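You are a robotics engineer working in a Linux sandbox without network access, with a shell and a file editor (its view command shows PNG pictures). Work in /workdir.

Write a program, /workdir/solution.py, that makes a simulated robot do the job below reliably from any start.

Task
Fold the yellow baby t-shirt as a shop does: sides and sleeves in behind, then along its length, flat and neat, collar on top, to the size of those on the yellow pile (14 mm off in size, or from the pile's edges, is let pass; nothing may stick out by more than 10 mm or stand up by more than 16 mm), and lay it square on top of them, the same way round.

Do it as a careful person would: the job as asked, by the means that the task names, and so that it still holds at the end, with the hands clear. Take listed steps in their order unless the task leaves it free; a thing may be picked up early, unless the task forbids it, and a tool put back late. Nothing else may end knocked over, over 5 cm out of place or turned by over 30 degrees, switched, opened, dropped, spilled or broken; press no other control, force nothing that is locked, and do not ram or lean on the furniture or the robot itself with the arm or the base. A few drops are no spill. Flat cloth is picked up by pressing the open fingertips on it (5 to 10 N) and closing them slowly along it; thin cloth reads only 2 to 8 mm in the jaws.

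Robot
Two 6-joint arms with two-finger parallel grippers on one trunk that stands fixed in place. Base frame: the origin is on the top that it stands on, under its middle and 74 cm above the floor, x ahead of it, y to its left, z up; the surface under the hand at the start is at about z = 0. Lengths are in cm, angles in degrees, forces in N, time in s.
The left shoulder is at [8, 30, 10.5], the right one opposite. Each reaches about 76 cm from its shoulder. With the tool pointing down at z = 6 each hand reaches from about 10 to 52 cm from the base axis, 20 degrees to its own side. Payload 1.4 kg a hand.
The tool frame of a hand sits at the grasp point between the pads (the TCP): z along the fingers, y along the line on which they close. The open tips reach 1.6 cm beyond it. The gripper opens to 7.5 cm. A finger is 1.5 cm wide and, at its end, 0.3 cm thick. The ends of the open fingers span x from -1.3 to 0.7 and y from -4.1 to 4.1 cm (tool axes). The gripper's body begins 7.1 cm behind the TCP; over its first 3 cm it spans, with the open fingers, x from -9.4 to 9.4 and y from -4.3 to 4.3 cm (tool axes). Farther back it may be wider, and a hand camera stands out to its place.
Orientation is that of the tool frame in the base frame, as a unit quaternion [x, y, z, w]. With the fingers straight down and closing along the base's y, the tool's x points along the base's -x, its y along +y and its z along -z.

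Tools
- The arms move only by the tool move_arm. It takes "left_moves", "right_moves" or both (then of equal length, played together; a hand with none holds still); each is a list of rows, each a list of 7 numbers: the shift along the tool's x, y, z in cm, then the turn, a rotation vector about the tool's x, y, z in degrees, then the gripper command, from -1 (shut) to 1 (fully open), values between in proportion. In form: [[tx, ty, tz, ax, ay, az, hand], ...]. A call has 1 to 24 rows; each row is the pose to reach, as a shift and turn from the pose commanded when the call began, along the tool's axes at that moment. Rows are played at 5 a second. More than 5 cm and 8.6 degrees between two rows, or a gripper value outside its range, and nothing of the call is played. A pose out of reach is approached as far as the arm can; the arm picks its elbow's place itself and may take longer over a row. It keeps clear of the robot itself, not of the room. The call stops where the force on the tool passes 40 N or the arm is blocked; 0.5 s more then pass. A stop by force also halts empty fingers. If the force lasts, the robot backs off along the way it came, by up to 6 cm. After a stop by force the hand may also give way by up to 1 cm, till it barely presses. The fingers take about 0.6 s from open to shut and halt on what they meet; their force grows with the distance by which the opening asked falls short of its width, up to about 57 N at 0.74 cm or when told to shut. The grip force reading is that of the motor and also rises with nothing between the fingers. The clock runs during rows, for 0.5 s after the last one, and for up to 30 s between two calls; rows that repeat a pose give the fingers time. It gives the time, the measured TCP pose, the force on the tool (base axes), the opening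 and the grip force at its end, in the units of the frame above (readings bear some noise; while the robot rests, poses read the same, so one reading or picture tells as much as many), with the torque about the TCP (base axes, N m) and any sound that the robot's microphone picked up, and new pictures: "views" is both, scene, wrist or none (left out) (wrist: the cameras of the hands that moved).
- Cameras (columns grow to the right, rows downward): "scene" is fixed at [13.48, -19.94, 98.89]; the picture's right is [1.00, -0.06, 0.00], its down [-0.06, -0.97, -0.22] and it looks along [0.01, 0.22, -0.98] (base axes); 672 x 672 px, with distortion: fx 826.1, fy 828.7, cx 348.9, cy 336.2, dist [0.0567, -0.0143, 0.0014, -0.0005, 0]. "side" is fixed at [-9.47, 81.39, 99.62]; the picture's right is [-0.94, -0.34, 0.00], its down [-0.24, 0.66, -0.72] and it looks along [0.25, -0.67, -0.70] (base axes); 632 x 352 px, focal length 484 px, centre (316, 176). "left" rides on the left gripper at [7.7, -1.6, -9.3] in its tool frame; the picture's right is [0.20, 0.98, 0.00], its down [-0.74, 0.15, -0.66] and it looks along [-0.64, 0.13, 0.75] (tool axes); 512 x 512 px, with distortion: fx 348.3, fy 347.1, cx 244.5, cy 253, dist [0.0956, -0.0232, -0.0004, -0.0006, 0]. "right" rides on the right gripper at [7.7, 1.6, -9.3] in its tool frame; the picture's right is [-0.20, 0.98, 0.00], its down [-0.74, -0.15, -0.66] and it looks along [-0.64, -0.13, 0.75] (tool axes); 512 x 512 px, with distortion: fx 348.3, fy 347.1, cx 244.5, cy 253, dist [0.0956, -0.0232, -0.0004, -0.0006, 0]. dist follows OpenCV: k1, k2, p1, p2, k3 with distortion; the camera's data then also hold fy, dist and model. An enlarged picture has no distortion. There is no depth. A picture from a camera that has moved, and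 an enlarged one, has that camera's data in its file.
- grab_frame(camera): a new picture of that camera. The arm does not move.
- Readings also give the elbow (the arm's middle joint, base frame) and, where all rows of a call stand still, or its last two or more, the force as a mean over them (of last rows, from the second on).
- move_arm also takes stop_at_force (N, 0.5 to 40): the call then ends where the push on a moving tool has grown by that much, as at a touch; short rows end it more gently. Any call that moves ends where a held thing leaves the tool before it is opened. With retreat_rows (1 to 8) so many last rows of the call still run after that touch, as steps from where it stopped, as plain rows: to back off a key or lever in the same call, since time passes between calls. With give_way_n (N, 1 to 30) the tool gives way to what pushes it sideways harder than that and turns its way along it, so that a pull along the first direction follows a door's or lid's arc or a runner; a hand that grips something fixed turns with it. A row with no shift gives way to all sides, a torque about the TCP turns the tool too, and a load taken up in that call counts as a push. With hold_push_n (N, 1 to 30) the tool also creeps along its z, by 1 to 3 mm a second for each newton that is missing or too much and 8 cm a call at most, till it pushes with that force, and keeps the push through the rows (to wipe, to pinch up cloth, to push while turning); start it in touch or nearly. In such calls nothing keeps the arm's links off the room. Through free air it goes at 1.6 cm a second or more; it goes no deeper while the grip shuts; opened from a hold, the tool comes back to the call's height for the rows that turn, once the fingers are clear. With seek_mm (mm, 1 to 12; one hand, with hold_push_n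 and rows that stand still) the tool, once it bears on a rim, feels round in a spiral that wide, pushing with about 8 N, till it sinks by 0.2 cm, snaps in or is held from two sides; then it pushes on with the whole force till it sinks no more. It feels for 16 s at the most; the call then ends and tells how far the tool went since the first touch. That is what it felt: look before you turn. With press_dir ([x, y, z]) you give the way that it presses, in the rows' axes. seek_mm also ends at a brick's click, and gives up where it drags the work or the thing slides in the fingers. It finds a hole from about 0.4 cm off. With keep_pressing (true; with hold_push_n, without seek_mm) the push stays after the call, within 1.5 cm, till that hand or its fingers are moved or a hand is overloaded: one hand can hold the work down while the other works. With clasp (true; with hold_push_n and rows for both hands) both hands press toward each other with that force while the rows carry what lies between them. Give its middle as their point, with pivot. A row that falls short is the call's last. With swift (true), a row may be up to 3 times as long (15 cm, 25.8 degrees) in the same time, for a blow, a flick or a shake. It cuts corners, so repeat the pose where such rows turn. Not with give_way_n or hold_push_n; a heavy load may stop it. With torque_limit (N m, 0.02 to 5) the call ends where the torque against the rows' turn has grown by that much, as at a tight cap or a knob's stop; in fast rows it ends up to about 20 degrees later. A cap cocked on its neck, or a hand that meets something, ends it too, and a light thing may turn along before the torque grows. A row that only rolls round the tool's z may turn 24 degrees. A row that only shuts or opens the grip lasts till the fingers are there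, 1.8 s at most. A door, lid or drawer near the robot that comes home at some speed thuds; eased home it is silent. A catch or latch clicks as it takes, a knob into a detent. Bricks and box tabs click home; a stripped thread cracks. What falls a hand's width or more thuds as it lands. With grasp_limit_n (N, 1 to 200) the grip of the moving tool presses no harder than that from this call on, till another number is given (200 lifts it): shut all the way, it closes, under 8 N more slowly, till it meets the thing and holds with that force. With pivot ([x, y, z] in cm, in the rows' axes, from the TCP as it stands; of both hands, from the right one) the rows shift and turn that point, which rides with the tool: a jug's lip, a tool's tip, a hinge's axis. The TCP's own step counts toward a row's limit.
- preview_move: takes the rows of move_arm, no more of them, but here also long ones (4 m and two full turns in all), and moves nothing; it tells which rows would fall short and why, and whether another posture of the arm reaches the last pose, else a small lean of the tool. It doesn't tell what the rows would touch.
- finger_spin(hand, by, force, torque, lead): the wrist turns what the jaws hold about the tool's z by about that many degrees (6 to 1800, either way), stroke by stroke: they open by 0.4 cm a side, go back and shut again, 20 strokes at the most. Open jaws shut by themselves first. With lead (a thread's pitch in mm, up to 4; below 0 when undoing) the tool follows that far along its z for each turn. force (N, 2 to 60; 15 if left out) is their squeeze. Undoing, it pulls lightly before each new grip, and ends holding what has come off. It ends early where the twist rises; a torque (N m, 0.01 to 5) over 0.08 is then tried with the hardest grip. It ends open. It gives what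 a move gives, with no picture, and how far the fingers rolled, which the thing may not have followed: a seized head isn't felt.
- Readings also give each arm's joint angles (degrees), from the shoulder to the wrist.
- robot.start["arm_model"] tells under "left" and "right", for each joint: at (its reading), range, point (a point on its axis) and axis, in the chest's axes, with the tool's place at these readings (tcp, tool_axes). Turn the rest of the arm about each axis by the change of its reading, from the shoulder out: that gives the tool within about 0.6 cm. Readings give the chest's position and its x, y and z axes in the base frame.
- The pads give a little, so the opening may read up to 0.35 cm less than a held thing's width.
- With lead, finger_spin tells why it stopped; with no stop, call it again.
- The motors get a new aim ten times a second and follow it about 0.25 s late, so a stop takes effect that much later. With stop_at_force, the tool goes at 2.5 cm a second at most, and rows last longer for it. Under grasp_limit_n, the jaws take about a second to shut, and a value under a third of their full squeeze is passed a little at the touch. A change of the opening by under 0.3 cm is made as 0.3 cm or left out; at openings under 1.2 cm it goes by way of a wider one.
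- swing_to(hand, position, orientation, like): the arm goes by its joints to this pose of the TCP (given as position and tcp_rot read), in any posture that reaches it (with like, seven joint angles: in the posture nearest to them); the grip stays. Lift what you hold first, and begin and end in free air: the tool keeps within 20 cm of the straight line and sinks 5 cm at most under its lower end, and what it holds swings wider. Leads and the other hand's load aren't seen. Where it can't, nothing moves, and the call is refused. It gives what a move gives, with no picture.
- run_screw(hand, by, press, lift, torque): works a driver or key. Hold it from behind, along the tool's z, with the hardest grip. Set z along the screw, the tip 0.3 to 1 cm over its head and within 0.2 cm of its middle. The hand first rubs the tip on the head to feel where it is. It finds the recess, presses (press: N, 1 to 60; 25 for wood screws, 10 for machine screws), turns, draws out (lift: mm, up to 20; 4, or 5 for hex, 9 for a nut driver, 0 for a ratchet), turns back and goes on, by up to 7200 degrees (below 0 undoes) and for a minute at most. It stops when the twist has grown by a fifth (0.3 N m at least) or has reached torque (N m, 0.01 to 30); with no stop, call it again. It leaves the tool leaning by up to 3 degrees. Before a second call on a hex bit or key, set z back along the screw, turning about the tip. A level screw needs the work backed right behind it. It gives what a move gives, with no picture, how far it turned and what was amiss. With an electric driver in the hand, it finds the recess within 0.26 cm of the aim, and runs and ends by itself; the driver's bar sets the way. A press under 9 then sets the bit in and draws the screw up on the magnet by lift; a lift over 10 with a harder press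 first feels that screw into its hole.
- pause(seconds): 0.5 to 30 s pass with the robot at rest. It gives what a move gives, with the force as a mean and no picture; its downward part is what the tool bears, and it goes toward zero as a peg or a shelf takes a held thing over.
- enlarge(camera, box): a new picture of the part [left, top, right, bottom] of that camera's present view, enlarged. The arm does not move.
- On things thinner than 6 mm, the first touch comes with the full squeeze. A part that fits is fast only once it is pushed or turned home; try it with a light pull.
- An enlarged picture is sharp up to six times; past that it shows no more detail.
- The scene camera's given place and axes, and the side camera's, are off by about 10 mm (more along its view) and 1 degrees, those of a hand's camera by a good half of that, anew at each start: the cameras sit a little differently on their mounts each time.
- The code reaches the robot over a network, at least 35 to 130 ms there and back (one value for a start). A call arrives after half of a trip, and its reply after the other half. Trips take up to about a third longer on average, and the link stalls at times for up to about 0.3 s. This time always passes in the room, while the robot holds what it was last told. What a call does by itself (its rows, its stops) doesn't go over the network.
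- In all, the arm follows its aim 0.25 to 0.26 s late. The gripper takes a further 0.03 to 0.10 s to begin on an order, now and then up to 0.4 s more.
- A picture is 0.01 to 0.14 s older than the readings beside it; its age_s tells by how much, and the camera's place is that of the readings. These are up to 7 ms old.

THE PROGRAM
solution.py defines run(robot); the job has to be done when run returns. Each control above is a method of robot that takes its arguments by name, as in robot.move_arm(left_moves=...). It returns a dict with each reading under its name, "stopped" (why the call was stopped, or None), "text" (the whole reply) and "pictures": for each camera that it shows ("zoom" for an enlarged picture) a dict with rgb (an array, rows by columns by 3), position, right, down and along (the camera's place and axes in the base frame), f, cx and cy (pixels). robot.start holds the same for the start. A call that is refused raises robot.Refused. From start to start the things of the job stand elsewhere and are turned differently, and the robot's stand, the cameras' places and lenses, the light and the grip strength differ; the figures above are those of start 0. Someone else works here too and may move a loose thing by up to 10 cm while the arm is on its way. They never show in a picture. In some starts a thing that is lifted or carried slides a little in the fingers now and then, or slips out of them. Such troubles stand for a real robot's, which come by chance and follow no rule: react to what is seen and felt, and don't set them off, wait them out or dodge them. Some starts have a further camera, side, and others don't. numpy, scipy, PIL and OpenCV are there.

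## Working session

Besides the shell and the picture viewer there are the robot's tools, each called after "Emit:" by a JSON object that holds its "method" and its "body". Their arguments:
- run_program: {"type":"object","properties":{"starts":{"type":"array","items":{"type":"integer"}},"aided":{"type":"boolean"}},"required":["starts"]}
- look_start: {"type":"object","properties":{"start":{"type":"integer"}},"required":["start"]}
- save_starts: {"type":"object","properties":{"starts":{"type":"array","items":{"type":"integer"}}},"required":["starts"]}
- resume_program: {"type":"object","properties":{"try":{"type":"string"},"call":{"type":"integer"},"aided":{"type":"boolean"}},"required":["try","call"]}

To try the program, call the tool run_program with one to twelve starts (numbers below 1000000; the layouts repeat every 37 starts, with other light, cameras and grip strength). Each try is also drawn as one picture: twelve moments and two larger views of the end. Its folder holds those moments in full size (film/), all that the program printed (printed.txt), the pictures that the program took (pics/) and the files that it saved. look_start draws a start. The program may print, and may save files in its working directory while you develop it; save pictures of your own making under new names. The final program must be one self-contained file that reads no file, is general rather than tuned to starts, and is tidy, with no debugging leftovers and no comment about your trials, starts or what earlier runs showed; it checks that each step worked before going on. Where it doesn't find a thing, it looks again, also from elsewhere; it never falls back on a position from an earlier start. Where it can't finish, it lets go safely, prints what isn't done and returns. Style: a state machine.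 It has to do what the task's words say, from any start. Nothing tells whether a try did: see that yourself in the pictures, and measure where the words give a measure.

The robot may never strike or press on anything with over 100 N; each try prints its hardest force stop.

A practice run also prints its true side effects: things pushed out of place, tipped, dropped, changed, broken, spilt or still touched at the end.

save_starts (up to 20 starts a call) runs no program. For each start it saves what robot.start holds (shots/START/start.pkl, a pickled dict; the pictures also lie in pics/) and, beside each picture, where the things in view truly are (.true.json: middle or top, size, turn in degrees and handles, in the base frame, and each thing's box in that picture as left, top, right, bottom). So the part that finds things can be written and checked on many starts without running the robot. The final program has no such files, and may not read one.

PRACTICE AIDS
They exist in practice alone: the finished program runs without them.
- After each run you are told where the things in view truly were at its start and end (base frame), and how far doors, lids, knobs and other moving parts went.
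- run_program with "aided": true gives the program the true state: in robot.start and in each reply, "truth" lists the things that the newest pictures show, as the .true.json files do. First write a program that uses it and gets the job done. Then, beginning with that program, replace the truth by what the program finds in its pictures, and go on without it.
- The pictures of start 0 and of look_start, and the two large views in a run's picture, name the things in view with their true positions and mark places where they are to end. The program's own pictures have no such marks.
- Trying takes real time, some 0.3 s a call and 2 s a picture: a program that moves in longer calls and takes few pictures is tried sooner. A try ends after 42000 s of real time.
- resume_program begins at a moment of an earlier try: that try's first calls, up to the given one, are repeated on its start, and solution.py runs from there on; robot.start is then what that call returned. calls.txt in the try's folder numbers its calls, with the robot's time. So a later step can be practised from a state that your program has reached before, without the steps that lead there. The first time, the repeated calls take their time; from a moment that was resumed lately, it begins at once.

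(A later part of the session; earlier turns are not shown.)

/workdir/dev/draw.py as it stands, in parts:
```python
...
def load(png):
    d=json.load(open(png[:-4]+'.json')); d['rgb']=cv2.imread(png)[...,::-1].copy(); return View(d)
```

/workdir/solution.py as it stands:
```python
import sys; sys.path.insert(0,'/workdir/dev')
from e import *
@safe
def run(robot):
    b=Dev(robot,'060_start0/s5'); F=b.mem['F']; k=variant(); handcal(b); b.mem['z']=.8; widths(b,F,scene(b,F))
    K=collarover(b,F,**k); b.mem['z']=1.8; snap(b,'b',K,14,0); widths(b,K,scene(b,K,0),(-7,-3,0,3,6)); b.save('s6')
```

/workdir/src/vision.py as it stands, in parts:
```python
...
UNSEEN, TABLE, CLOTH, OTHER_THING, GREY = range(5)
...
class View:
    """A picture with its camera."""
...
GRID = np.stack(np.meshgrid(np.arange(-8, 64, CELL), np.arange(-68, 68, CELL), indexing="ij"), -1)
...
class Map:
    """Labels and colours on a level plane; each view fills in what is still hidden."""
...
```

```bash
cd /workdir && cat dev/e.py && cat dev/row.py && cat tmp/k.py && ls runs | tail -30
```

```text
from p import *
def wview(b,h):
    v=V.View(b.reading['pictures'][h]); r=b.reading
    m=V.mount_error(v,A(r[h+'_position']),Rotation.from_quat(r[h+'_tcp_rot']),b.opening(h)); b.log('  mount',h,m if m is None else m.round(2))
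    if m is not None: b.mem['mount'+h]=m
    return v.moved(np.r_[b.mem.get('mount'+h,np.zeros(3))@v.axes,0,0,0])
def edge_at(b,h,view,p,v,name=None,height=.3,span=3.5):
    """where the cloth begins along v, from p"""
    n=heading(bearing(v)+90); T,S=np.meshgrid(np.arange(-span,span,.05),np.linspace(-.5,.5,7))
    px=view.pixels(np.dstack([p+T[...,None]*v+S[...,None]*n,np.full(T.shape,height)])).astype(np.float32)
    L=cv2.remap(view.labels,px,None,cv2.INTER_NEAREST); vote=((L==V.CLOTH)*1.-(L==V.TABLE)).sum(0); k=np.argmin(np.cumsum(vote)); d=T[0,k]
    if name:
        T,S=np.meshgrid(np.linspace(-7,7,400),np.linspace(7,-7,400)); px=view.pixels(np.dstack([p+T[...,None]*v+S[...,None]*n,np.full(T.shape,height)])).astype(np.float32)
        im=cv2.remap(view.rgb,px,None,cv2.INTER_LINEAR); cv2.drawMarker(im,(200,200),(0,0,255),0,12); cv2.drawMarker(im,(int(200+d*400/14),200),(255,0,0),0,12); cv2.imwrite(name+'.jpg',im[...,::-1])
    return d
def edgegrip(b,spots,op=3.5,bite=1.6,z=-.7,name=None,lean=None,hover=2.2,height=.3,stay=0):
    """spots: hand -> (edge point, inward). Returns the true edge points (arm coordinates)."""
    L=lambda h:lean[h] if lean else (0,0)
    b.tag='hover'; b.go({h:[Stop(at(p+v*(bite-op/2),8),bearing(v),FREE,L(h)),Stop(at(p+v*(bite-op/2),hover),bearing(v),TOUCH,L(h),speed=14)] for h,(p,v) in spots.items()},opening=op,views='wrist')
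    E={}; sh={}
    for h,(p,v) in spots.items():
        t=b.tip(h)[:2]; d=edge_at(b,h,wview(b,h),t,v,name and name+h[0],height); E[h]=p+v*((t+v*d-p)@v); sh[h]=v*(d+bite-op/2); b.log('  edge',h,round(d,2),'moved',round((E[h]-p)@v,2))
    b.tag='down'; b.send({h:b.aim[h]+A([np.r_[sh[h],0,0,0,0],np.r_[sh[h],(z-hover)/2,0,0,0],np.r_[sh[h],z-hover,0,0,0]]) for h in spots})
    b.tag='close'; b.shift({h:np.r_[spots[h][1]*stay*op/2,0] for h in spots},rows=1+(stay!=0),opening=0,over=1+(stay!=0)); b.log('PINCH',name,*[(h,b.opening(h)) for h in spots])
    return E
def flipover(b,moves,hk=.85,zr=1.,wipe=2.,rel=2.,tilt=20,grip=.8,look=None,press=True,z0=0):
    """moves: hand -> (edge, target)"""
    tr={}; Hd=(1,1,1)
    for h,(e,t) in moves.items():
        v=unit(t-e); j=b.aim[h][3]+90; c=(e+t)/2; r=distance(e,t)/2-grip; base=b.aim[h][4:]*0
        tr[h]=[Stop(at(c-v*r*np.cos(a),.4+(zr-.4)*a/np.pi+hk*r*np.sin(a)),j,Hd,base-v*tilt*a/np.pi,speed=14) for a in np.radians([35,70,110,145,180])]
    plan=b.plan(tr); b.tag='flip'
    if look: b.play(plan,2); look()
    b.play(plan); b.release(rel,list(moves)); U={h:unit(t-e) for h,(e,t) in moves.items()}
    b.shift({h:np.r_[U[h]*wipe,.3] for h in moves},rows=2); b.shift({h:[0,0,5] for h in moves},rows=2)

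def scene(b,F,along=17):
    v=V.View(b.robot.grab_frame(camera='scene')['pictures']['scene']).moved(calib(b))
    return min(V.Map([v],b.mem.get('z',.4)).shapes(),key=lambda s:distance(s.centre,F.point(0,along)))
def widths(b,F,sh,levels=(2,8,12,16,20,24,28,30)):
    L=F.local(sh.outline); out=[]
    for u in levels:
        a=L[np.abs(L[:,1]-u)<.6,0]; out.append(f'{u}:{a.max():.1f}/{a.min():.1f}' if len(a) else f'{u}:-')
    b.log('   widths',*out,'along',L[:,1].min().round(1),L[:,1].max().round(1))
def patch(view,p,v,span=6,height=.3,step=.1):
    n=heading(bearing(v)+90); T,S=np.meshgrid(np.arange(-span,span,step),np.arange(span,-span,-step)); P=p+T[...,None]*v+S[...,None]*n
    px=view.pixels(np.dstack([P,np.full(T.shape,height)])).astype(np.float32)
    return P,cv2.remap(view.labels,px,None,cv2.INTER_NEAREST),cv2.remap(view.rgb,px,None,cv2.INTER_LINEAR)
def corner_at(b,view,p,out,name=None,height=.3):
    P,L,im=patch(view,p,-out,height=height); m=cv2.morphologyEx((L==V.CLOTH).astype(np.uint8),cv2.MORPH_OPEN,np.ones((4,4),np.uint8))>0
    m&=np.linalg.norm(P-p,axis=-1)<5; parts=ndimage.label(m)[0]; near=(np.linalg.norm(P-p+out*3,axis=-1)<3.5)&m; m=np.isin(parts,parts[near]); d=(P-p)@out; top=m&(d>d[m].max()-.5); c=P[top].mean(0); c=c+out*(d[m].max()-(c-p)@out)
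    if name:
        im=cv2.resize(im,(480,480)); k=np.unravel_index(np.argmin(np.linalg.norm(P-c,axis=-1)),m.shape); cv2.drawMarker(im,(240,240),(0,0,255),0,12); cv2.drawMarker(im,(int(k[1]*4),int(k[0]*4)),(255,0,0),0,12); cv2.imwrite(name+'.jpg',im[...,::-1])
    return c
def flip2(b,moves,shape=None,op=3.5,bite=1.6,z=-.7,hk=.85,zr=1.,wipe=1.,rel=2.,tilt=15,grip=.8,name=None,hover=2.2,dry=False,look=None,splay=None,height=.3,speed=14,fall=None,angles=(35,70,110,145,180)):
    """moves: hand -> dict(p=landmark, out=direction of the corner (None: straight edge), g=grip point, v=inward, t=target of the grip point, j1=end jaws)"""
    def paths(sh):
        tr={}
        for h,m in moves.items():
            g,t,v=m['g']+sh[h],m['t']+sh[h],m['v']; w=unit(t-g); c=(g+t)/2; r=distance(g,t)/2-grip; j=bearing(v); dj=m.get('dj',0); L=m.get('lean',np.zeros(2)); s=g+v*(bite-op/2)
            tr[h]=[Stop(at(s,8),j,FREE,L),Stop(at(s,hover),j,TOUCH,L,speed=14),Stop(at(s,z),j,TOUCH,L,speed=9)]+[Stop(at(c-w*r*np.cos(a)+m.get('bias',0)*np.sin(a),.4+(zr-.4)*a/np.pi+hk*r*np.sin(a)),j+dj*a/np.pi,(1,1,1),L-w*tilt*a/np.pi,speed=fall if fall and a>1.6 else speed) for a in np.radians(angles)]
            e=tr[h][-1]; tr[h]+=[Stop(e.tip+np.r_[w*wipe,.3],e.jaws,(1,1,1),e.lean,speed=10),Stop(e.tip+np.r_[w*(wipe+.5),5],e.jaws,HOLD,L)]
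        return tr
    plan=b.plan(paths({h:np.zeros(2) for h in moves}))
    if dry: return plan
    b.tag='hover'; b.play(plan,1,opening=op,views='wrist'); sh={}
    for h,m in moves.items():
        view=wview(b,h); err=b.tip(h)[:2]-b.aim[h][:2]
        if shape is False: sh[h]=-err
        elif shape is not None:
            t0=time.process_time(); v2,ch,q=V.register(view.blank(b.pile,PILE_HALF+1.5,6.5),b.tip(h),shape,9,3); sh[h]=-ch-err; b.log('  reg',h,ch.round(2),round(q,2),round(time.process_time()-t0,2))
            if name:
                P,L,im=patch(v2,m['g'],m['v'],8,.4,.04); l=np.c_[(shape.outline-m['g'])@m['v'],-(shape.outline-m['g'])@heading(bearing(m['v'])+90)]/.04+200
                for u in l.astype(int): cv2.circle(im,tuple(int(x) for x in u),1,(255,0,0),-1)
                cv2.drawMarker(im,(200,200),(0,0,255),0,12); cv2.imwrite(name+h[0]+'.jpg',im[...,::-1])
        elif m.get('out') is not None: sh[h]=corner_at(b,view,m['p'],m['out'],name and name+h[0],height)-m['p']-err
        else: sh[h]=m['v']*edge_at(b,h,view,m['g']+err,m['v'],name and name+h[0],height)
        b.log('  shift',h,sh[h].round(2)); plan.nodes[h][plan.done:,:2]+=sh[h]
    b.tag='down'; b.shift({h:np.r_[sh[h],0] for h in moves},rows=2); b.play(plan,2)
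    b.tag='close'; b.shift({h:[0,0,0] for h in moves},opening=0); b.log('PINCH',name,*[(h,b.opening(h)) for h in moves]); b.tag='flip'
    if look: b.play(plan,4); look()
    if fall: b.play(plan,4)
    b.play(plan,7,**(dict(swift=True) if fall else {})); b.release(rel,list(moves)); b.play(plan)
def mirror(F,p,c): l=F.local(p); return F.point(2*c-l[0],l[1])
def cuffflip(b,F,h,c=7.9,mode='corner',**k):
    s=F.side(h); sh=scene(b,F); out=s*F.left; p=sh.farthest(out); b.log('cuff',h,F.local(p).round(1)); g=p; v=-out; dj=0
    if mode=='top':
        L=F.local(sh.outline); m=(np.abs(np.linalg.norm(sh.outline-p,axis=1)-3)<.3)&(L[:,1]>F.local(p)[1]); g=sh.outline[m].mean(0)
    if mode=='mid':
        L=F.local(sh.outline); m=(np.abs(np.linalg.norm(sh.outline-p,axis=1)-2.5)<.3)&(L[:,1]<F.local(p)[1]); g=sh.outline[m].mean(0)
    flip2(b,{h:dict(p=p,out=out,g=g,v=v,t=mirror(F,g,s*c))},name='c',**{**dict(bite=2.2,op=4),**k})
def carry2(b,K,G,u,z0=6,op=5,bite=2.8,z=-1.,w=(8.15,8.15),stay=.5,lift=None,back=None,tilt=15,dry=False,look=None,rel=3.5,taut=0,name='g',zr=1.6):
    """K, G: frames at the packet's middle; u: where along the sides to grip"""
    S=u+8.9; lift=S*.9+1.5 if lift is None else lift; back=S*.6 if back is None else back; turn=wrap(G.angle-K.angle); tr={}; Hd=(2,1,1); W={}
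    for h in HANDS:
        s=K.side(h); e=w[int(s<0)]; v=-s*K.left; j=bearing(v); g=K.point(s*(e-bite+op/2),u); c=e-bite+op/2*(1-stay); W[h]=v
        Q=lambda a,z:at(G.point(s*(c+taut),a),z0+z); L=-s*G.left*tilt; M=V.Frame((K.origin+G.origin)/2,K.angle+turn/2)
        tr[h]=[Stop(at(g,9),j),Stop(at(g,3.8),j,TOUCH,speed=14),Stop(at(g,z),j,TOUCH,speed=9),Stop(at(K.point(s*c,u-back*.2),4),j,Hd,v*tilt*.5,speed=10),Stop(at(K.point(s*(c+taut),u-back*.7),lift+2),j,Hd,v*tilt,speed=12),
            Stop(at(M.point(s*(c+taut),u-back),z0+lift+1),j+turn/2,LOOSE,-s*M.left*tilt,speed=14),Stop(Q(u-back,lift+1),j+turn,LOOSE,L,speed=14),Stop(Q(u-back,lift),j+turn,LOOSE,L,speed=3),Stop(Q(u-back*.7,lift*.65+.35*zr),j+turn,Hd,L,speed=8),Stop(Q(u-back*.2,lift*.2+.8*zr),j+turn,Hd,L,speed=8),Stop(Q(u,zr),j+turn,Hd,L,speed=6),
            Stop(Q(u,zr+5)+np.r_[s*G.left*2,0],j+turn,HOLD,L)]
    plan=b.plan(tr)
    if dry: return plan
    b.tag='down'; b.play(plan,2,opening=op); b.tag='close'; b.shift({h:np.r_[W[h]*op/2*stay,0] for h in HANDS},rows=2,opening=0,over=2); b.log('PINCH',*[b.opening(h) for h in HANDS]); b.tag='carry'
    b.play(plan,5)
    if look: look()
    b.play(plan,10); b.release(rel); b.play(plan)

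def nearest(sh,p): return sh.outline[np.argmin(np.linalg.norm(sh.outline-p,axis=1))]
def hems(b,F,c=8.3,u=1.8,**k):
    sh=scene(b,F); L=F.local(sh.outline); mv={}
    for h in HANDS:
        s=F.side(h); corner=sh.farthest(s*F.left-1.3*F.up); m=(np.abs(np.linalg.norm(sh.outline-corner,axis=1)-u)<.3)&(L[:,1]>F.local(corner)[1]+.7); g=sh.outline[m].mean(0) if m.any() else corner
        mv[h]=dict(g=g,v=-s*F.left,t=F.point(s*(2*c-12.5),u)); b.log('hem',h,F.local(g).round(1))
    flip2(b,mv,sh,name='h',**{**dict(hk=1.,tilt=0),**k}); away(b)
def sleeve(b,F,h,c=8.5,d=3,up=0,dj=0,bias=0,**k):
    s=F.side(h); sh=scene(b,F); p=sh.farthest(s*F.left); L=F.local(sh.outline); b.log('cuff',h,F.local(p).round(1))
    m=(np.abs(np.linalg.norm(sh.outline-p,axis=1)-abs(d))<.3)&(np.sign(d)*(L[:,1]-F.local(p)[1])>0); g=sh.outline[m].mean(0) if d else p
    flip2(b,{h:dict(g=g,v=-s*F.left,t=mirror(F,g,s*c)+up*F.up,dj=s*dj,bias=bias*F.up)},sh,name='c',**{**dict(bite=2.,op=4),**k}); away(b,[h])

def collarover(b,F,ang=0,w=6.6,splay=12,dj=None,L=17.9,inn=0,**k):
    sh=scene(b,F); P=F.local(sh.outline); top=P[:,1].max(); mid=P[np.abs(P[:,1]-26)<2,0]; mid=(mid.max()+mid.min())/2; c=top-L; mv={}
    for h in HANDS:
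        s=F.side(h); out=np.cos(np.radians(ang))*F.up+np.sin(np.radians(ang))*s*F.left; p=F.point(mid+s*w,top-4)
        ray=p+np.arange(0,6,.05)[:,None]*out; g=ray[np.argmax(sh.gaps(ray)>0)]; l=F.local(g); b.log('shoulder',h,l.round(1))
        mv[h]=dict(g=g,v=-out,t=F.point(l[0]-s*inn,2*c-l[1]),lean=-s*F.left*splay,dj=(2*ang if dj is None else dj)*np.sign(wrap(bearing(F.up)-bearing(s*F.left))))
    flip2(b,mv,False,name='k',**{**dict(zr=2.2,tilt=0,bite=2.2,op=4,angles=(45,90,125,155,180)),**k}); away(b)
    K=Frame(F.point(mid,c-8.9),F.angle+180); b.mem['K']=K; return K
import sys,cv2,numpy as np,glob,os
# row.py RUN names... : the pictures that exist, side by side
T=[]
for r in sorted(glob.glob(f'/workdir/runs/{sys.argv[1]}*'),key=lambda r:(int(r.split("start")[-1].split("_")[0]),r)):
    for n in sys.argv[2:]:
        if os.path.exists(f'{r}/{n}.jpg'):
            s=int(os.environ.get('S',380)); im=cv2.resize(cv2.imread(f'{r}/{n}.jpg'),(s,s),interpolation=cv2.INTER_AREA); cv2.putText(im,r.split("/")[-1].replace("_start","-")+n,(4,20),0,.7,(0,0,255),2); T.append(im)
T=T or [np.zeros((20,20,3),np.uint8)]; c=min(len(T),int(os.environ.get('C',4))); T+=[0*T[0]]*(-len(T)%c)
cv2.imwrite('/workdir/tmp/a.jpg',np.vstack([np.hstack(T[i:i+c]) for i in range(0,len(T),c)]),[1,92])
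import sys; sys.path.insert(0,'/workdir/dev')
from e import *
os.chdir('/workdir/tmp')
class R: Refused=Exception
r=R(); r.start={}; b=Dev(r,'049_start0/s5'); F=b.mem['F']
def show(n,p,ks=(2,)): print(n,round(p.cost),round(p.clash,1),[p.nodes[h][p.marks[k]].round().astype(int).tolist() for k in ks for h in p.nodes])
K=V.Frame(F.point(-.8,7.7),0); G=V.Frame([22.5,-26.2],1)
for u in(-3,0,3):
  for lift,back in((None,None),(6,2),(5,0)): show((u,lift,back),carry2(b,K,G,u,lift=lift,back=back,dry=True),(7,10))
038_start0
039_start0
040_start0
041_start0
042_start0
043_start0
044_start0
045_start0
046_start0
047_start0
048_start0
049_start0
050_start0
051_start0
052_start0
053_start0
054_start0
055_start0
056_start0
057_start0
058_start0
059_start0
060_start0
061_start0
062_start0
063_start0
064_start0
065_start0
066_start0
067_start0
```

View /workdir/start0/pics/000_scene.png

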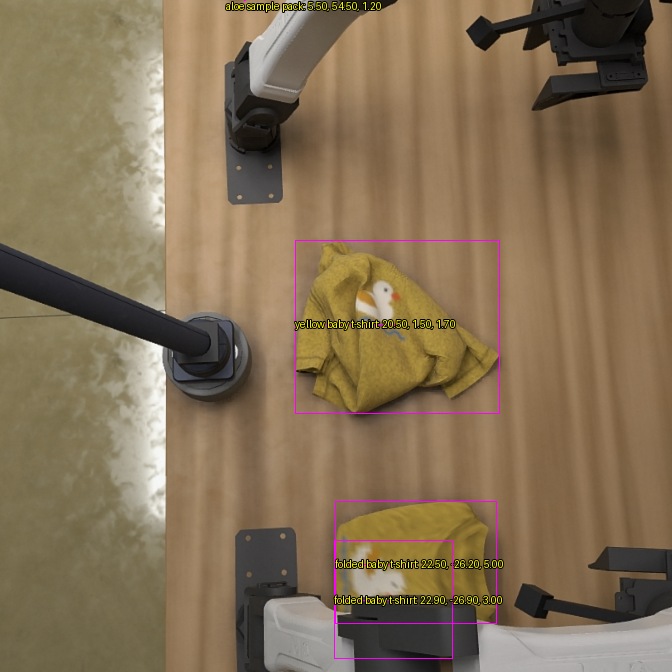

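```bash
cd /workdir && ls runs/049_start0 runs/060_start0 runs/067_start0 runs/050_start0 && cat shots/0/pics/*scene*.true.json | head -c 3000; cat runs/049_start0/log.txt | tail -30
```

```text
runs/049_start0:
b.jpg
calls.txt
film
film.png
hl.jpg
hr.jpg
log.txt
pics
printed.txt
s5.pkl
solution.py

runs/050_start0:
b.jpg
calls.txt
film
film.png
log.txt
m.jpg
n.jpg
pics
printed.txt
s.jpg
s6.pkl
solution.py

runs/060_start0:
a.jpg
b.jpg
c.jpg
calls.txt
cl.jpg
cr.jpg
film
film.png
log.txt
pics
printed.txt
s4.pkl
s5.pkl
solution.py

runs/067_start0:
b.jpg
calls.txt
film
film.png
log.txt
pics
printed.txt
s6.pkl
solution.py
{"time_s": 0.0, "things": [{"name": "yellow baby t-shirt", "centre": [20.5, 1.5, 1.7], "corners": [[10.3, -1.9, 1.0], [17.1, -7.6, 3.2], [35.0, -1.1, 0.7], [16.1, 14.3, 1.1]], "top_z": 5.3, "own_corners": [[21.0, 5.8, 0.2], [18.4, 2.6, 0.2], [28.9, -4.2, 0.2], [13.4, -1.0, 1.2]], "lies_open": 0.35, "neck": [16.7, 9.4, 0.3], "box": [295, 240, 499, 413]}, {"name": "folded baby t-shirt", "centre": [22.5, -26.2, 5.0], "size": [16.3, 17.8, 2.0], "yaw": -89.0, "tilt": 0, "foot_top_z": [4.0, 6.0], "box": [335, 501, 496, 623]}, {"name": "folded baby t-shirt", "centre": [22.9, -26.9, 3.0], "size": [16.3, 17.8, 2.0], "yaw": -88.0, "tilt": 0, "foot_top_z": [1.8, 4.2], "box": [334, 540, 452, 658]}, {"name": "folded baby t-shirt", "centre": [23.2, -26.4, 1.0], "size": [16.3, 17.8, 2.0], "yaw": -91.0, "tilt": 0, "foot_top_z": [-0.2, 2.2]}, {"name": "aloe sample pack", "centre": [5.5, 54.5, 1.2], "size": [10.0, 2.4, 5.2], "yaw": -86.0, "tilt": 90, "foot_top_z": [0.0, 2.4], "box": [226, -15, 265, -5]}]}  plan cost=104.4 clash=-0.4 cpu=0.8
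hover #48 t=109.9 w=16 | l [16.8 12.2  2.2] d=[-0.  -0.1  0. ] [-180.    8.    0.] o=3.95 | r [16.9  0.5  2.2] d=[0.1 0.1 0. ] [165. -24.   8.] o=3.98
  mount left None
  shift left [ 0.  -0.7]
  mount right [ 0.12  0.19 -0.16]
  shift right [ 0.   -0.45]
down #49 t=111.1 w=22 | l [16.7 11.8  2. ] d=[-0.1  0.2 -0.2] [-180.    8.    0.] o=3.95 | r [16.8  0.2  2.1] d=[ 0.   0.2 -0.1] [165. -24.   8.] o=3.98
down #50 t=112.0 w=31 | l [17.2 10.7  0.3] d=[ 0.4 -0.9  1. ] [-180.    8.    0.] o=3.95 | r [16.8  0.1  0.5] d=[-0.   0.1  1.2] [165. -24.   8.] o=4.0
close #51 t=113.2 w=46 | l [17.5  9.8  0.4] d=[ 0.7 -1.7  1.1] [-180.    8.    0.] o=0.38 | r [17.2  1.1  0.6] d=[0.4 1.1 1.3] [165. -24.   8.] o=0.23
PINCH h ('left', 0.38) ('right', 0.23)
flip #53 t=119.3 w=135 | l [44.3 10.1  2.5] d=[-0.3 -1.9  0. ] [-40.   8.  -8.] o=0.35 | r [44.6  0.7  3.1] d=[0.  1.1 0.6] [40. 16. 40.] o=0.2
open #54 t=120.2 w=149 | l [44.7 11.1  2.5] d=[ 0.1 -0.8 -0. ] [-40.   8.  -8.] o=2.05 | r [44.7  0.3  3. ] d=[0.1 0.7 0.5] [40. 16. 40.] o=2.0
open #55 t=121.5 w=163 | l [46.2 12.   7.2] d=[ 0.1  0.  -0.3] [-40.  16.  -8.] o=2.05 | r [45.9 -0.5  6.9] d=[-0.2 -0.1 -0.6] [25. 16. 40.] o=2.0
  plan cost=0.0 clash=-2.6 cpu=0.4
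away #56 t=124.6 w=169 | l [27.1 41.9 13.7] d=[ 0.1 -0.1 -0.3] [30.  2.  1.] o=2.05 | r [ 27.1 -41.8  13.7] d=[ 0.1  0.2 -0.3] [-30.   2.  -1.] o=2.0
   truth b 5.0 [[-1.3, 1.9], [1.4, 1.7], [2.7, 5.5], [-4.3, 4.9], [0.2, 0.1]] {'centre': [39.2, 6.7, 1.5], 'lies_open': 0.28}
   widths 2:6.8/-7.6 5:7.6/-10.1 8:7.6/-9.9 12:7.6/-9.3 15:7.3/-9.1 along -0.7 16.1
SAVE s5 58
```

```bash
cd /workdir && python3 - <<'E'
import cv2,numpy as np
fs=['runs/060_start0/a.jpg','runs/060_start0/b.jpg','runs/060_start0/c.jpg','runs/049_start0/b.jpg','runs/045_start0/b.jpg','runs/067_start0/b.jpg','runs/050_start0/b.jpg','runs/050_start0/s.jpg']
T=[]
for f in fs:
    im=cv2.imread(f)
    if im is None: im=np.zeros((400,400,3),np.uint8)
    im=cv2.resize(im,(400,400)); cv2.putText(im,f[5:],(4,20),0,.6,(0,0,255),2); T.append(im)
cv2.imwrite('tmp/a.jpg',np.vstack([np.hstack(T[:4]),np.hstack(T[4:])]))
E
```

```text
(no output)
```

View /workdir/tmp/a.jpg

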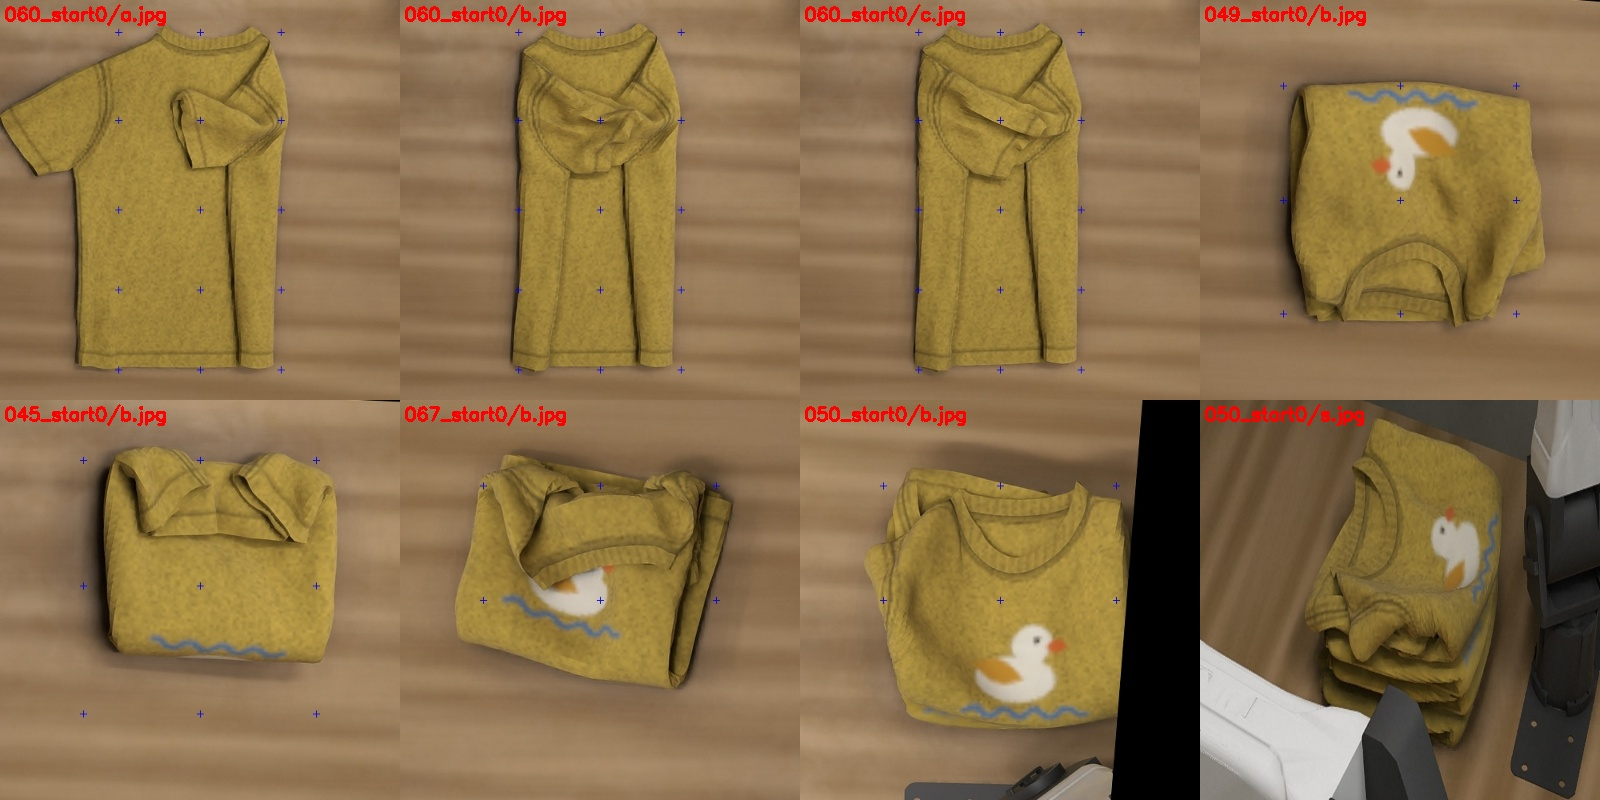

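```bash
cd /workdir && ls runs/020_start0; cat runs/020_start0/solution.py; S=260 C=6 python3 dev/row.py 020 a b; ls runs | grep 020_
```

```text
a.jpg
b.jpg
calls.txt
film
film.png
log.txt
pics
printed.txt
s1.pkl
s2.pkl
solution.py
import sys; sys.path.insert(0,'/workdir/dev')
from p import *
@safe
def run(robot):
    b=Dev(robot)
    T,th=setup(b); c=[30,b.mem['yc']]
    pass1u(b,T,th); b.zoom('a',c,26); b.save('s1')
    turn(b); b.zoom('b',c,26); b.save('s2')
020_start0
020_start19
020_start23
020_start27
020_start28
020_start30
020_start31
020_start33
```

View /workdir/tmp/a.jpg

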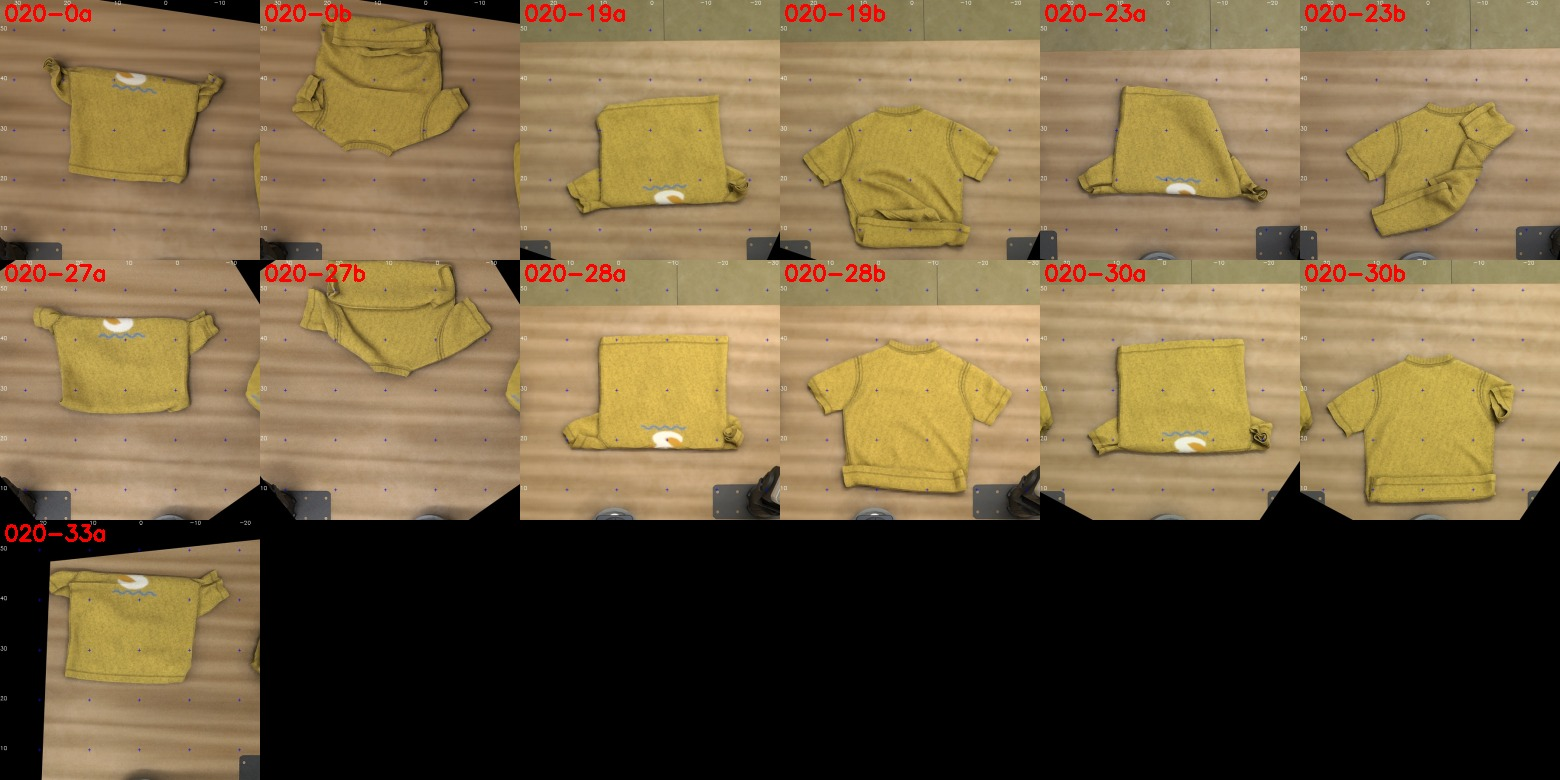

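```bash
cd /workdir && for r in 006 016 017 018 019; do f=$(ls -d runs/${r}_* | head -1); echo == $f; cat $f/solution.py | tail -n +3; done; ls runs | grep -E '^(006|01[4-9])' | tr '\n' ' '; S=260 C=6 python3 dev/row.py '01[4-6]' a b c
```

```text
== runs/006_start0
def run(robot):
    b=Bot(robot); pass1(b); b.snap('a'); b.save('s1')
    d,xh=b.mem['d'],b.mem['xh']; sh=b.shirt(); C=A(sh['own_corners'])[:,:2]; neck=A(sh['neck'][:2])
    hem=sorted(C[:2],key=lambda p:-p[1]); lat=unit(hem[0]-hem[1]); up=A([lat[1],-lat[0]])*d
    if b.start in (0,2,16,3,10,13):
        G={h:(hem[i]+up*1.6-SIDE[h]*lat*1.0,bearing(lat)) for i,h in enumerate(HANDS)}
        pinch(b,G)
        yaw={h:0 for h in HANDS}
        xt=xh+d*33
        b.go(seq({h:W(by=[d*3,0,9]) for h in HANDS},pair(b,xh+d*22,24,30,yaw=yaw),pair(b,xt,24,36),pair(b,xt-d*6,24,24),pair(b,xh,24,3.2)),tag='lay')
    else:
        G={h:(neck+up*5.0+SIDE[h]*lat*14.2,bearing(-up+SIDE[h]*lat)) for i,h in enumerate(HANDS)}
        pinch(b,G)
        b.go(seq({h:W(by=[d*1,0,6]) for h in HANDS},pair(b,xh+d*24,28,18),pair(b,xh+d*30,28,3.2)),tag='lay')
    b.go({h:W(grip=0) for h in HANDS},tag='open'); park(b); b.snap('b'); b.save('s2')
== runs/016_start0
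def run(robot):
    b=Dev(robot); i=[0,20,26,27,33,17,23,28].index(b.start)
    T,th=setup(b); c=[28,b.mem['yc']]
    pass1(b,T,th,end_jaws=90*(i%2)); b.zoom('a',c,26); b.save('s1')
    page(b,lift=6*(i//2%2),slow=1+4*(i%3==0)); b.zoom('b',c,26); b.save('s2')
== runs/017_start0
@safe
def run(robot):
    b=Dev(robot); i=[0,37,20,57,27,64,33,70,23,60,28,65].index(b.start)
    T,th=setup(b); c=[30,b.mem['yc']]
    pass1(b,T,th,shake=i%2); b.zoom('a',c,26); b.save('s1')
    page(b,lift=[2,4,6][i%3]); b.zoom('b',c,26); b.save('s2')
== runs/018_start0
@safe
def run(robot):
    b=Dev(robot); i=[0,20,27,33,23,28].index(b.start)
    T,th=setup(b); c=[30,b.mem['yc']]
    pass1b(b,T,th); b.zoom('a',c,26); b.save('s1')
    shoulders(b,*shoulder_points(b)); b.zoom('b',c,26); b.save('s2')
== runs/019_start0
@safe
def run(robot):
    b=Dev(robot)
    T,th=setup(b); c=[32,b.mem['yc']]
    pass1(b,T,th,xs=((15,35),(48,27))); b.zoom('a',c,26); b.save('s1')
    unflap(b); b.zoom('b',c,26); b.save('s2')
006_start0 006_start10 006_start13 006_start14 006_start16 006_start17 006_start2 006_start20 006_start21 006_start23 006_start26 006_start3 014_start23 015_start0 016_start0 016_start17 016_start20 016_start23 016_start26 016_start27 016_start28 016_start33 017_start0 017_start20 017_start23 017_start27 017_start28 017_start33 017_start37 017_start57 017_start60 017_start64 017_start65 017_start70 018_start0 018_start20 018_start23 018_start27 018_start28 018_start33 019_start0 019_start23 019_start27 019_start28 019_start33 019_start60 019_start65 019_start70 
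```

View /workdir/tmp/a.jpg

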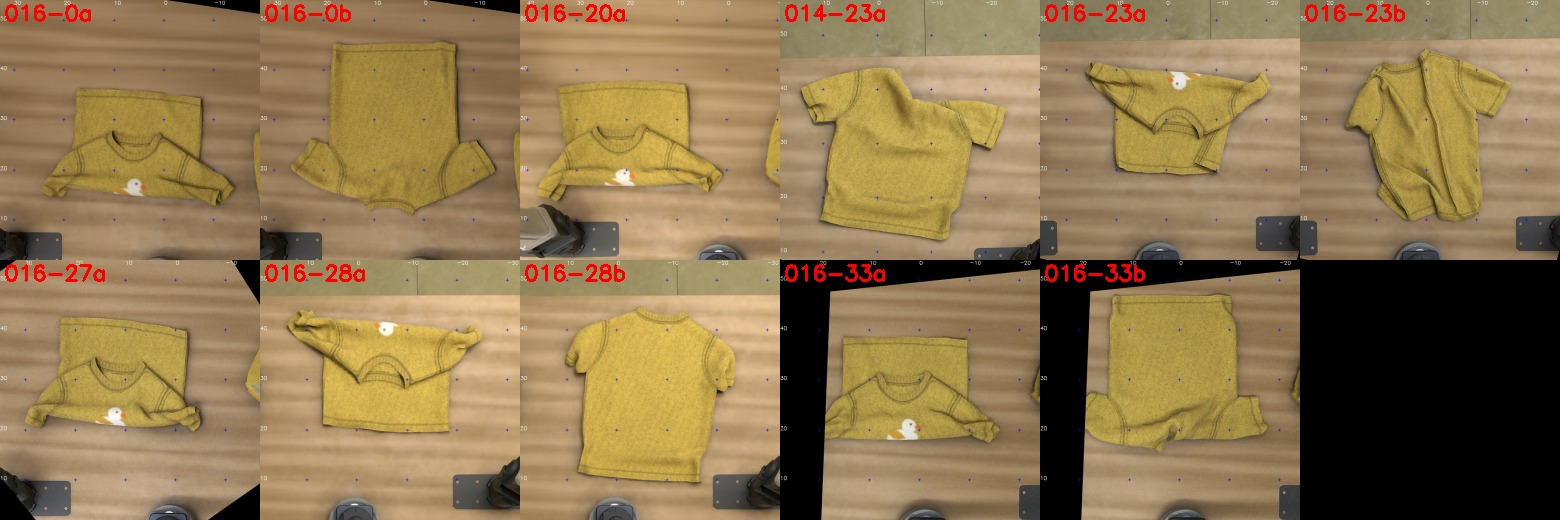

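```bash
cd /workdir && S=260 C=6 python3 dev/row.py '01[89]' a b; cat runs/019_start0/log.txt | tail -12
```

```text
neck 8.840709971369913 crease 20.920354985684956
  plan cost=5.5 clash=-1.4 cpu=0.7
down #9 t=27.6 w=594 | l [32.1 22.8  0.2] d=[0.1 0.  1. ] [-95.   0.   0.] o=4.45 | r [29.4 -6.5  0.6] d=[0.  0.  1.4] [85.  0.  0.] o=4.5
close #10 t=33.2 w=765 | l [31.9 23.   0.2] d=[-0.1  0.2  1. ] [-95.   0.   0.] o=0.17 | r [29.3 -6.4  0.6] d=[-0.1  0.1  1.4] [85.  0.  0.] o=0.68
PINCH 0 1 ('left', 0.17) ('right', 0.68)
unflap #11 t=35.0 w=808 | l [20.8 24.6 11. ] d=[0.2 0.2 0. ] [-95.   0.   0.] o=0.17 | r [17.7 -5.7 10.6] d=[-0.2  0.4 -0.4] [85.  0.  0.] o=0.65
unflap #14 t=36.8 w=861 | l [14.8 25.1  1.3] d=[0.2 0.2 0.1] [-95. -32.   8.] o=0.17 | r [11.8 -5.2  1.4] d=[-0.   0.3  0.2] [85.  0.  0.] o=0.65
open #15 t=37.8 w=884 | l [14.7 25.1  1.4] d=[0.1 0.2 0.2] [-95. -32.   8.] o=2.98 | r [11.9 -5.3  1.4] d=[0.  0.3 0.2] [85.  0.  0.] o=2.95
  plan cost=5.6 clash=-1.2 cpu=0.3
park #16 t=41.8 w=915 | l [27.  41.9 13.8] d=[ 0.  -0.1 -0.2] [-60.  -6.   9.] o=2.98 | r [ 26.8 -42.1  14. ] d=[-0.2 -0.1 -0. ] [75.  2. -1.] o=2.95
   truth b centre=[16.8,7.1,0.8] top_z=3.3 own_corners=[[35.4,11.7,0.6],[22.5,-9.9,0.7],[10.2,-9.5,1.4],[19.2,21.6,1.6]] neck=[17.7,9.2,1.7] lies_open=0.64 corners=[[5.8,-5.5,0.9],[22.6,-10.2,1.5],[35.4,11.7,0.6],[16.8,25.2,0.7]]
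SAVE s2 17
```

View /workdir/tmp/a.jpg

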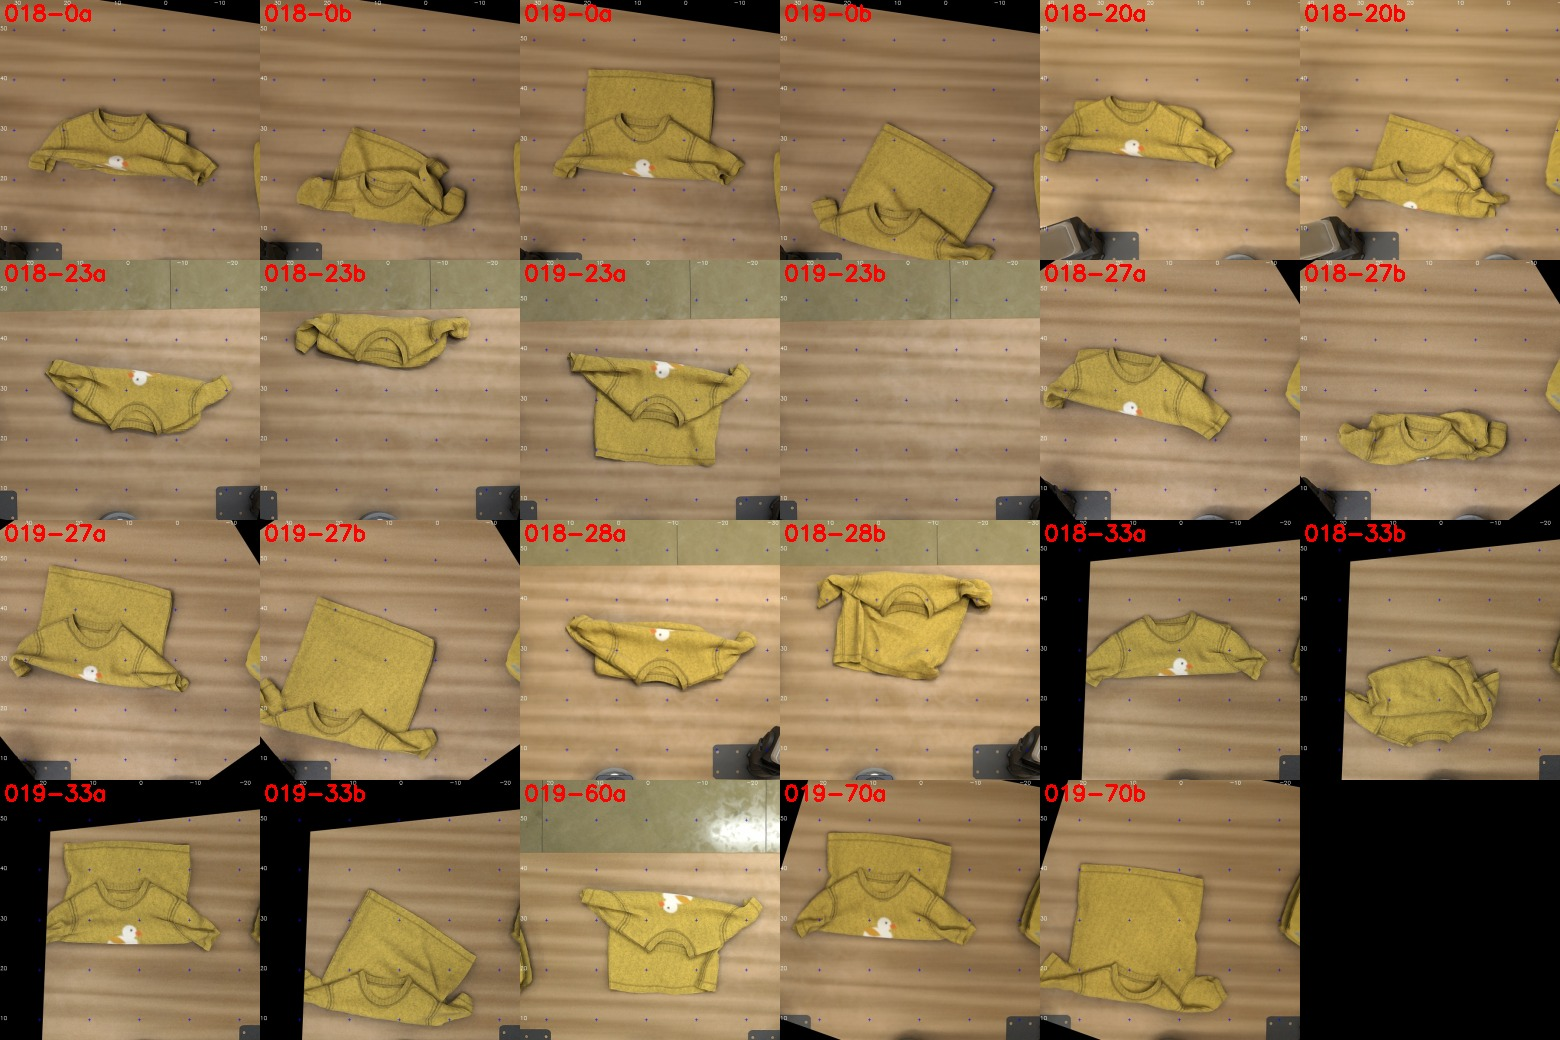

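```bash
cd /workdir && grep -l "left the tool" runs/*/log.txt runs/*/printed.txt runs/*/calls.txt 2>/dev/null | cut -d/ -f2 | sort -u | tr '\n' ' '; echo; grep -h -B1 -A1 "left the tool" runs/*/log.txt | cut -c1-220 | head -40; ls runs | wc -l
python3 - <<'E'
import pickle,sys,numpy as np,cv2
sys.path[:0]=['/workdir/src']
from vision import *
L=pickle.load(open('tmp/lay.pkl','rb'))
T=[]
for i in range(37):
    s=pickle.load(open(f'shots/{i}/start.pkl','rb')); v=View(s['pictures']['scene']); m=Map([v],0)
    col=(m.labels[:,(GRID[0,:,1]>-20)&(GRID[0,:,1]<20)]); share=np.isin(col,(TABLE,CLOTH)).mean(1); x=GRID[:,0,0]
    k=np.flatnonzero((share<.3)&(x>30)); seen=m.labels[np.argmin(abs(x-25))]!=UNSEEN
    print(i,np.round(L[i]['pile'][:2]).astype(int).tolist(),'edge',round(x[k[0]],1) if len(k) else None,'y',GRID[0,seen,1][[0,-1]].round().astype(int).tolist(),end=' | ')
E
```

```text
012_start13 027_start0 031_start0 
length close #34 t=67.1 w=107 | l [10.8  7.6  0.6] d=[-0.   0.   1.2] o=0.0 | r [10.5 -3.2  1.1] d=[-0.3  1.2  1.7] o=0.31 
fold STOP #35 t=68.8 w=138 | l [13.7  7.6  6.9] d=[-26.3   0.3   4.3] o=0.0 | r [13.5 -4.2  7. ] d=[-26.4   0.6   4.4] o=0.31 stopped in row 4 (left hand): the held thing left the tool; the commanded pose is now the meas
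   !! stopped in row 4 (left hand): the held thing left the tool; the commanded pose is now the measured one
open #36 t=70.3 w=162 | l [13.7  7.6  6.9] d=[-0.  0.  0.] o=2.51 | r [13.5 -4.2  7. ] d=[ 0. -0.  0.] o=2.51 
--
PINCH 0 1 ('left', 0.45) ('right', 0.12)
TROUBLE stopped in row 3 (right hand): the held thing left the tool; the commanded pose is now the measured one []
tuck #35 t=96.6 w=328 | l [33.4  8.7  4.2] d=[0. 0. 0.] [25. -1. -0.] o=0.42 | r [22.3  3.6  4.3] d=[0. 0. 0.] [-170.   32.   15.] o=0.0
--
PINCH 2 1 ('right', 0.0)
TROUBLE stopped in row 2 (right hand): the held thing left the tool; the commanded pose is now the measured one []
retry #53 t=127.6 w=909 | r [22.9  8.7  1.5] d=[0. 0. 0.] [18. 24.  4.] o=0.0
121
0 [22, -26] edge 55.4 y [-36, 48] | 1 [24, 52] edge 44.4 y [-47, 44] | 2 [23, -32] edge None y [-55, 68] | 3 [34, 40] edge 49.0 y [-44, 39] | 4 [24, -22] edge None y [-44, 68] | 5 [29, 42] edge 45.8 y [-50, 52] | 6 [19, 54] edge 52.4 y [-44, 42] | 7 [19, 50] edge 44.4 y [-39, 56] | 8 [23, 52] edge 50.8 y [-39, 39] | 9 [16, 50] edge 50.4 y [-44, 49] | 10 [29, 27] edge 47.2 y [-58, 63] | 11 [31, 40] edge 49.8 y [-32, 56] | 12 [25, -27] edge 62.6 y [-68, 57] | 13 [28, 50] edge 46.6 y [-65, 68] | 14 [34, 40] edge 49.6 y [-36, 44] | 15 [24, 41] edge 49.8 y [-44, 65] | 16 [24, -22] edge None y [-45, 68] | 17 [31, -23] edge 60.8 y [-68, 25] | 18 [26, 36] edge 50.6 y [-40, 50] | 19 [32, 39] edge 48.0 y [-33, 46] | 20 [24, -18] edge None y [-61, 47] | 21 [25, 31] edge 43.0 y [-47, 68] | 22 [30, 32] edge 45.4 y [-58, 60] | 23 [25, 32] edge 46.4 y [-37, 54] | 24 [27, 45] edge 44.2 y [-38, 42] | 25 [23, 45] edge 52.6 y [-44, 48] | 26 [27, -27] edge 55.2 y [-65, 27] | 27 [31, -24] edge None y [-51, 59] | 28 [25, 26] edge 47.2 y [-40, 54] | 29 [30, -31] edge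 None y [-68, 65] | 30 [27, 32] edge 51.4 y [-33, 47] | 31 [30, -24] edge None y [-27, 68] | 32 [26, -34] edge None y [-68, 58] | 33 [31, -31] edge 50.6 y [-67, 19] | 34 [25, -28] edge 63.0 y [-68, 46] | 35 [21, 52] edge 45.0 y [-44, 45] | 36 [26, 30] edge 40.2 y [-68, 47] | 
```

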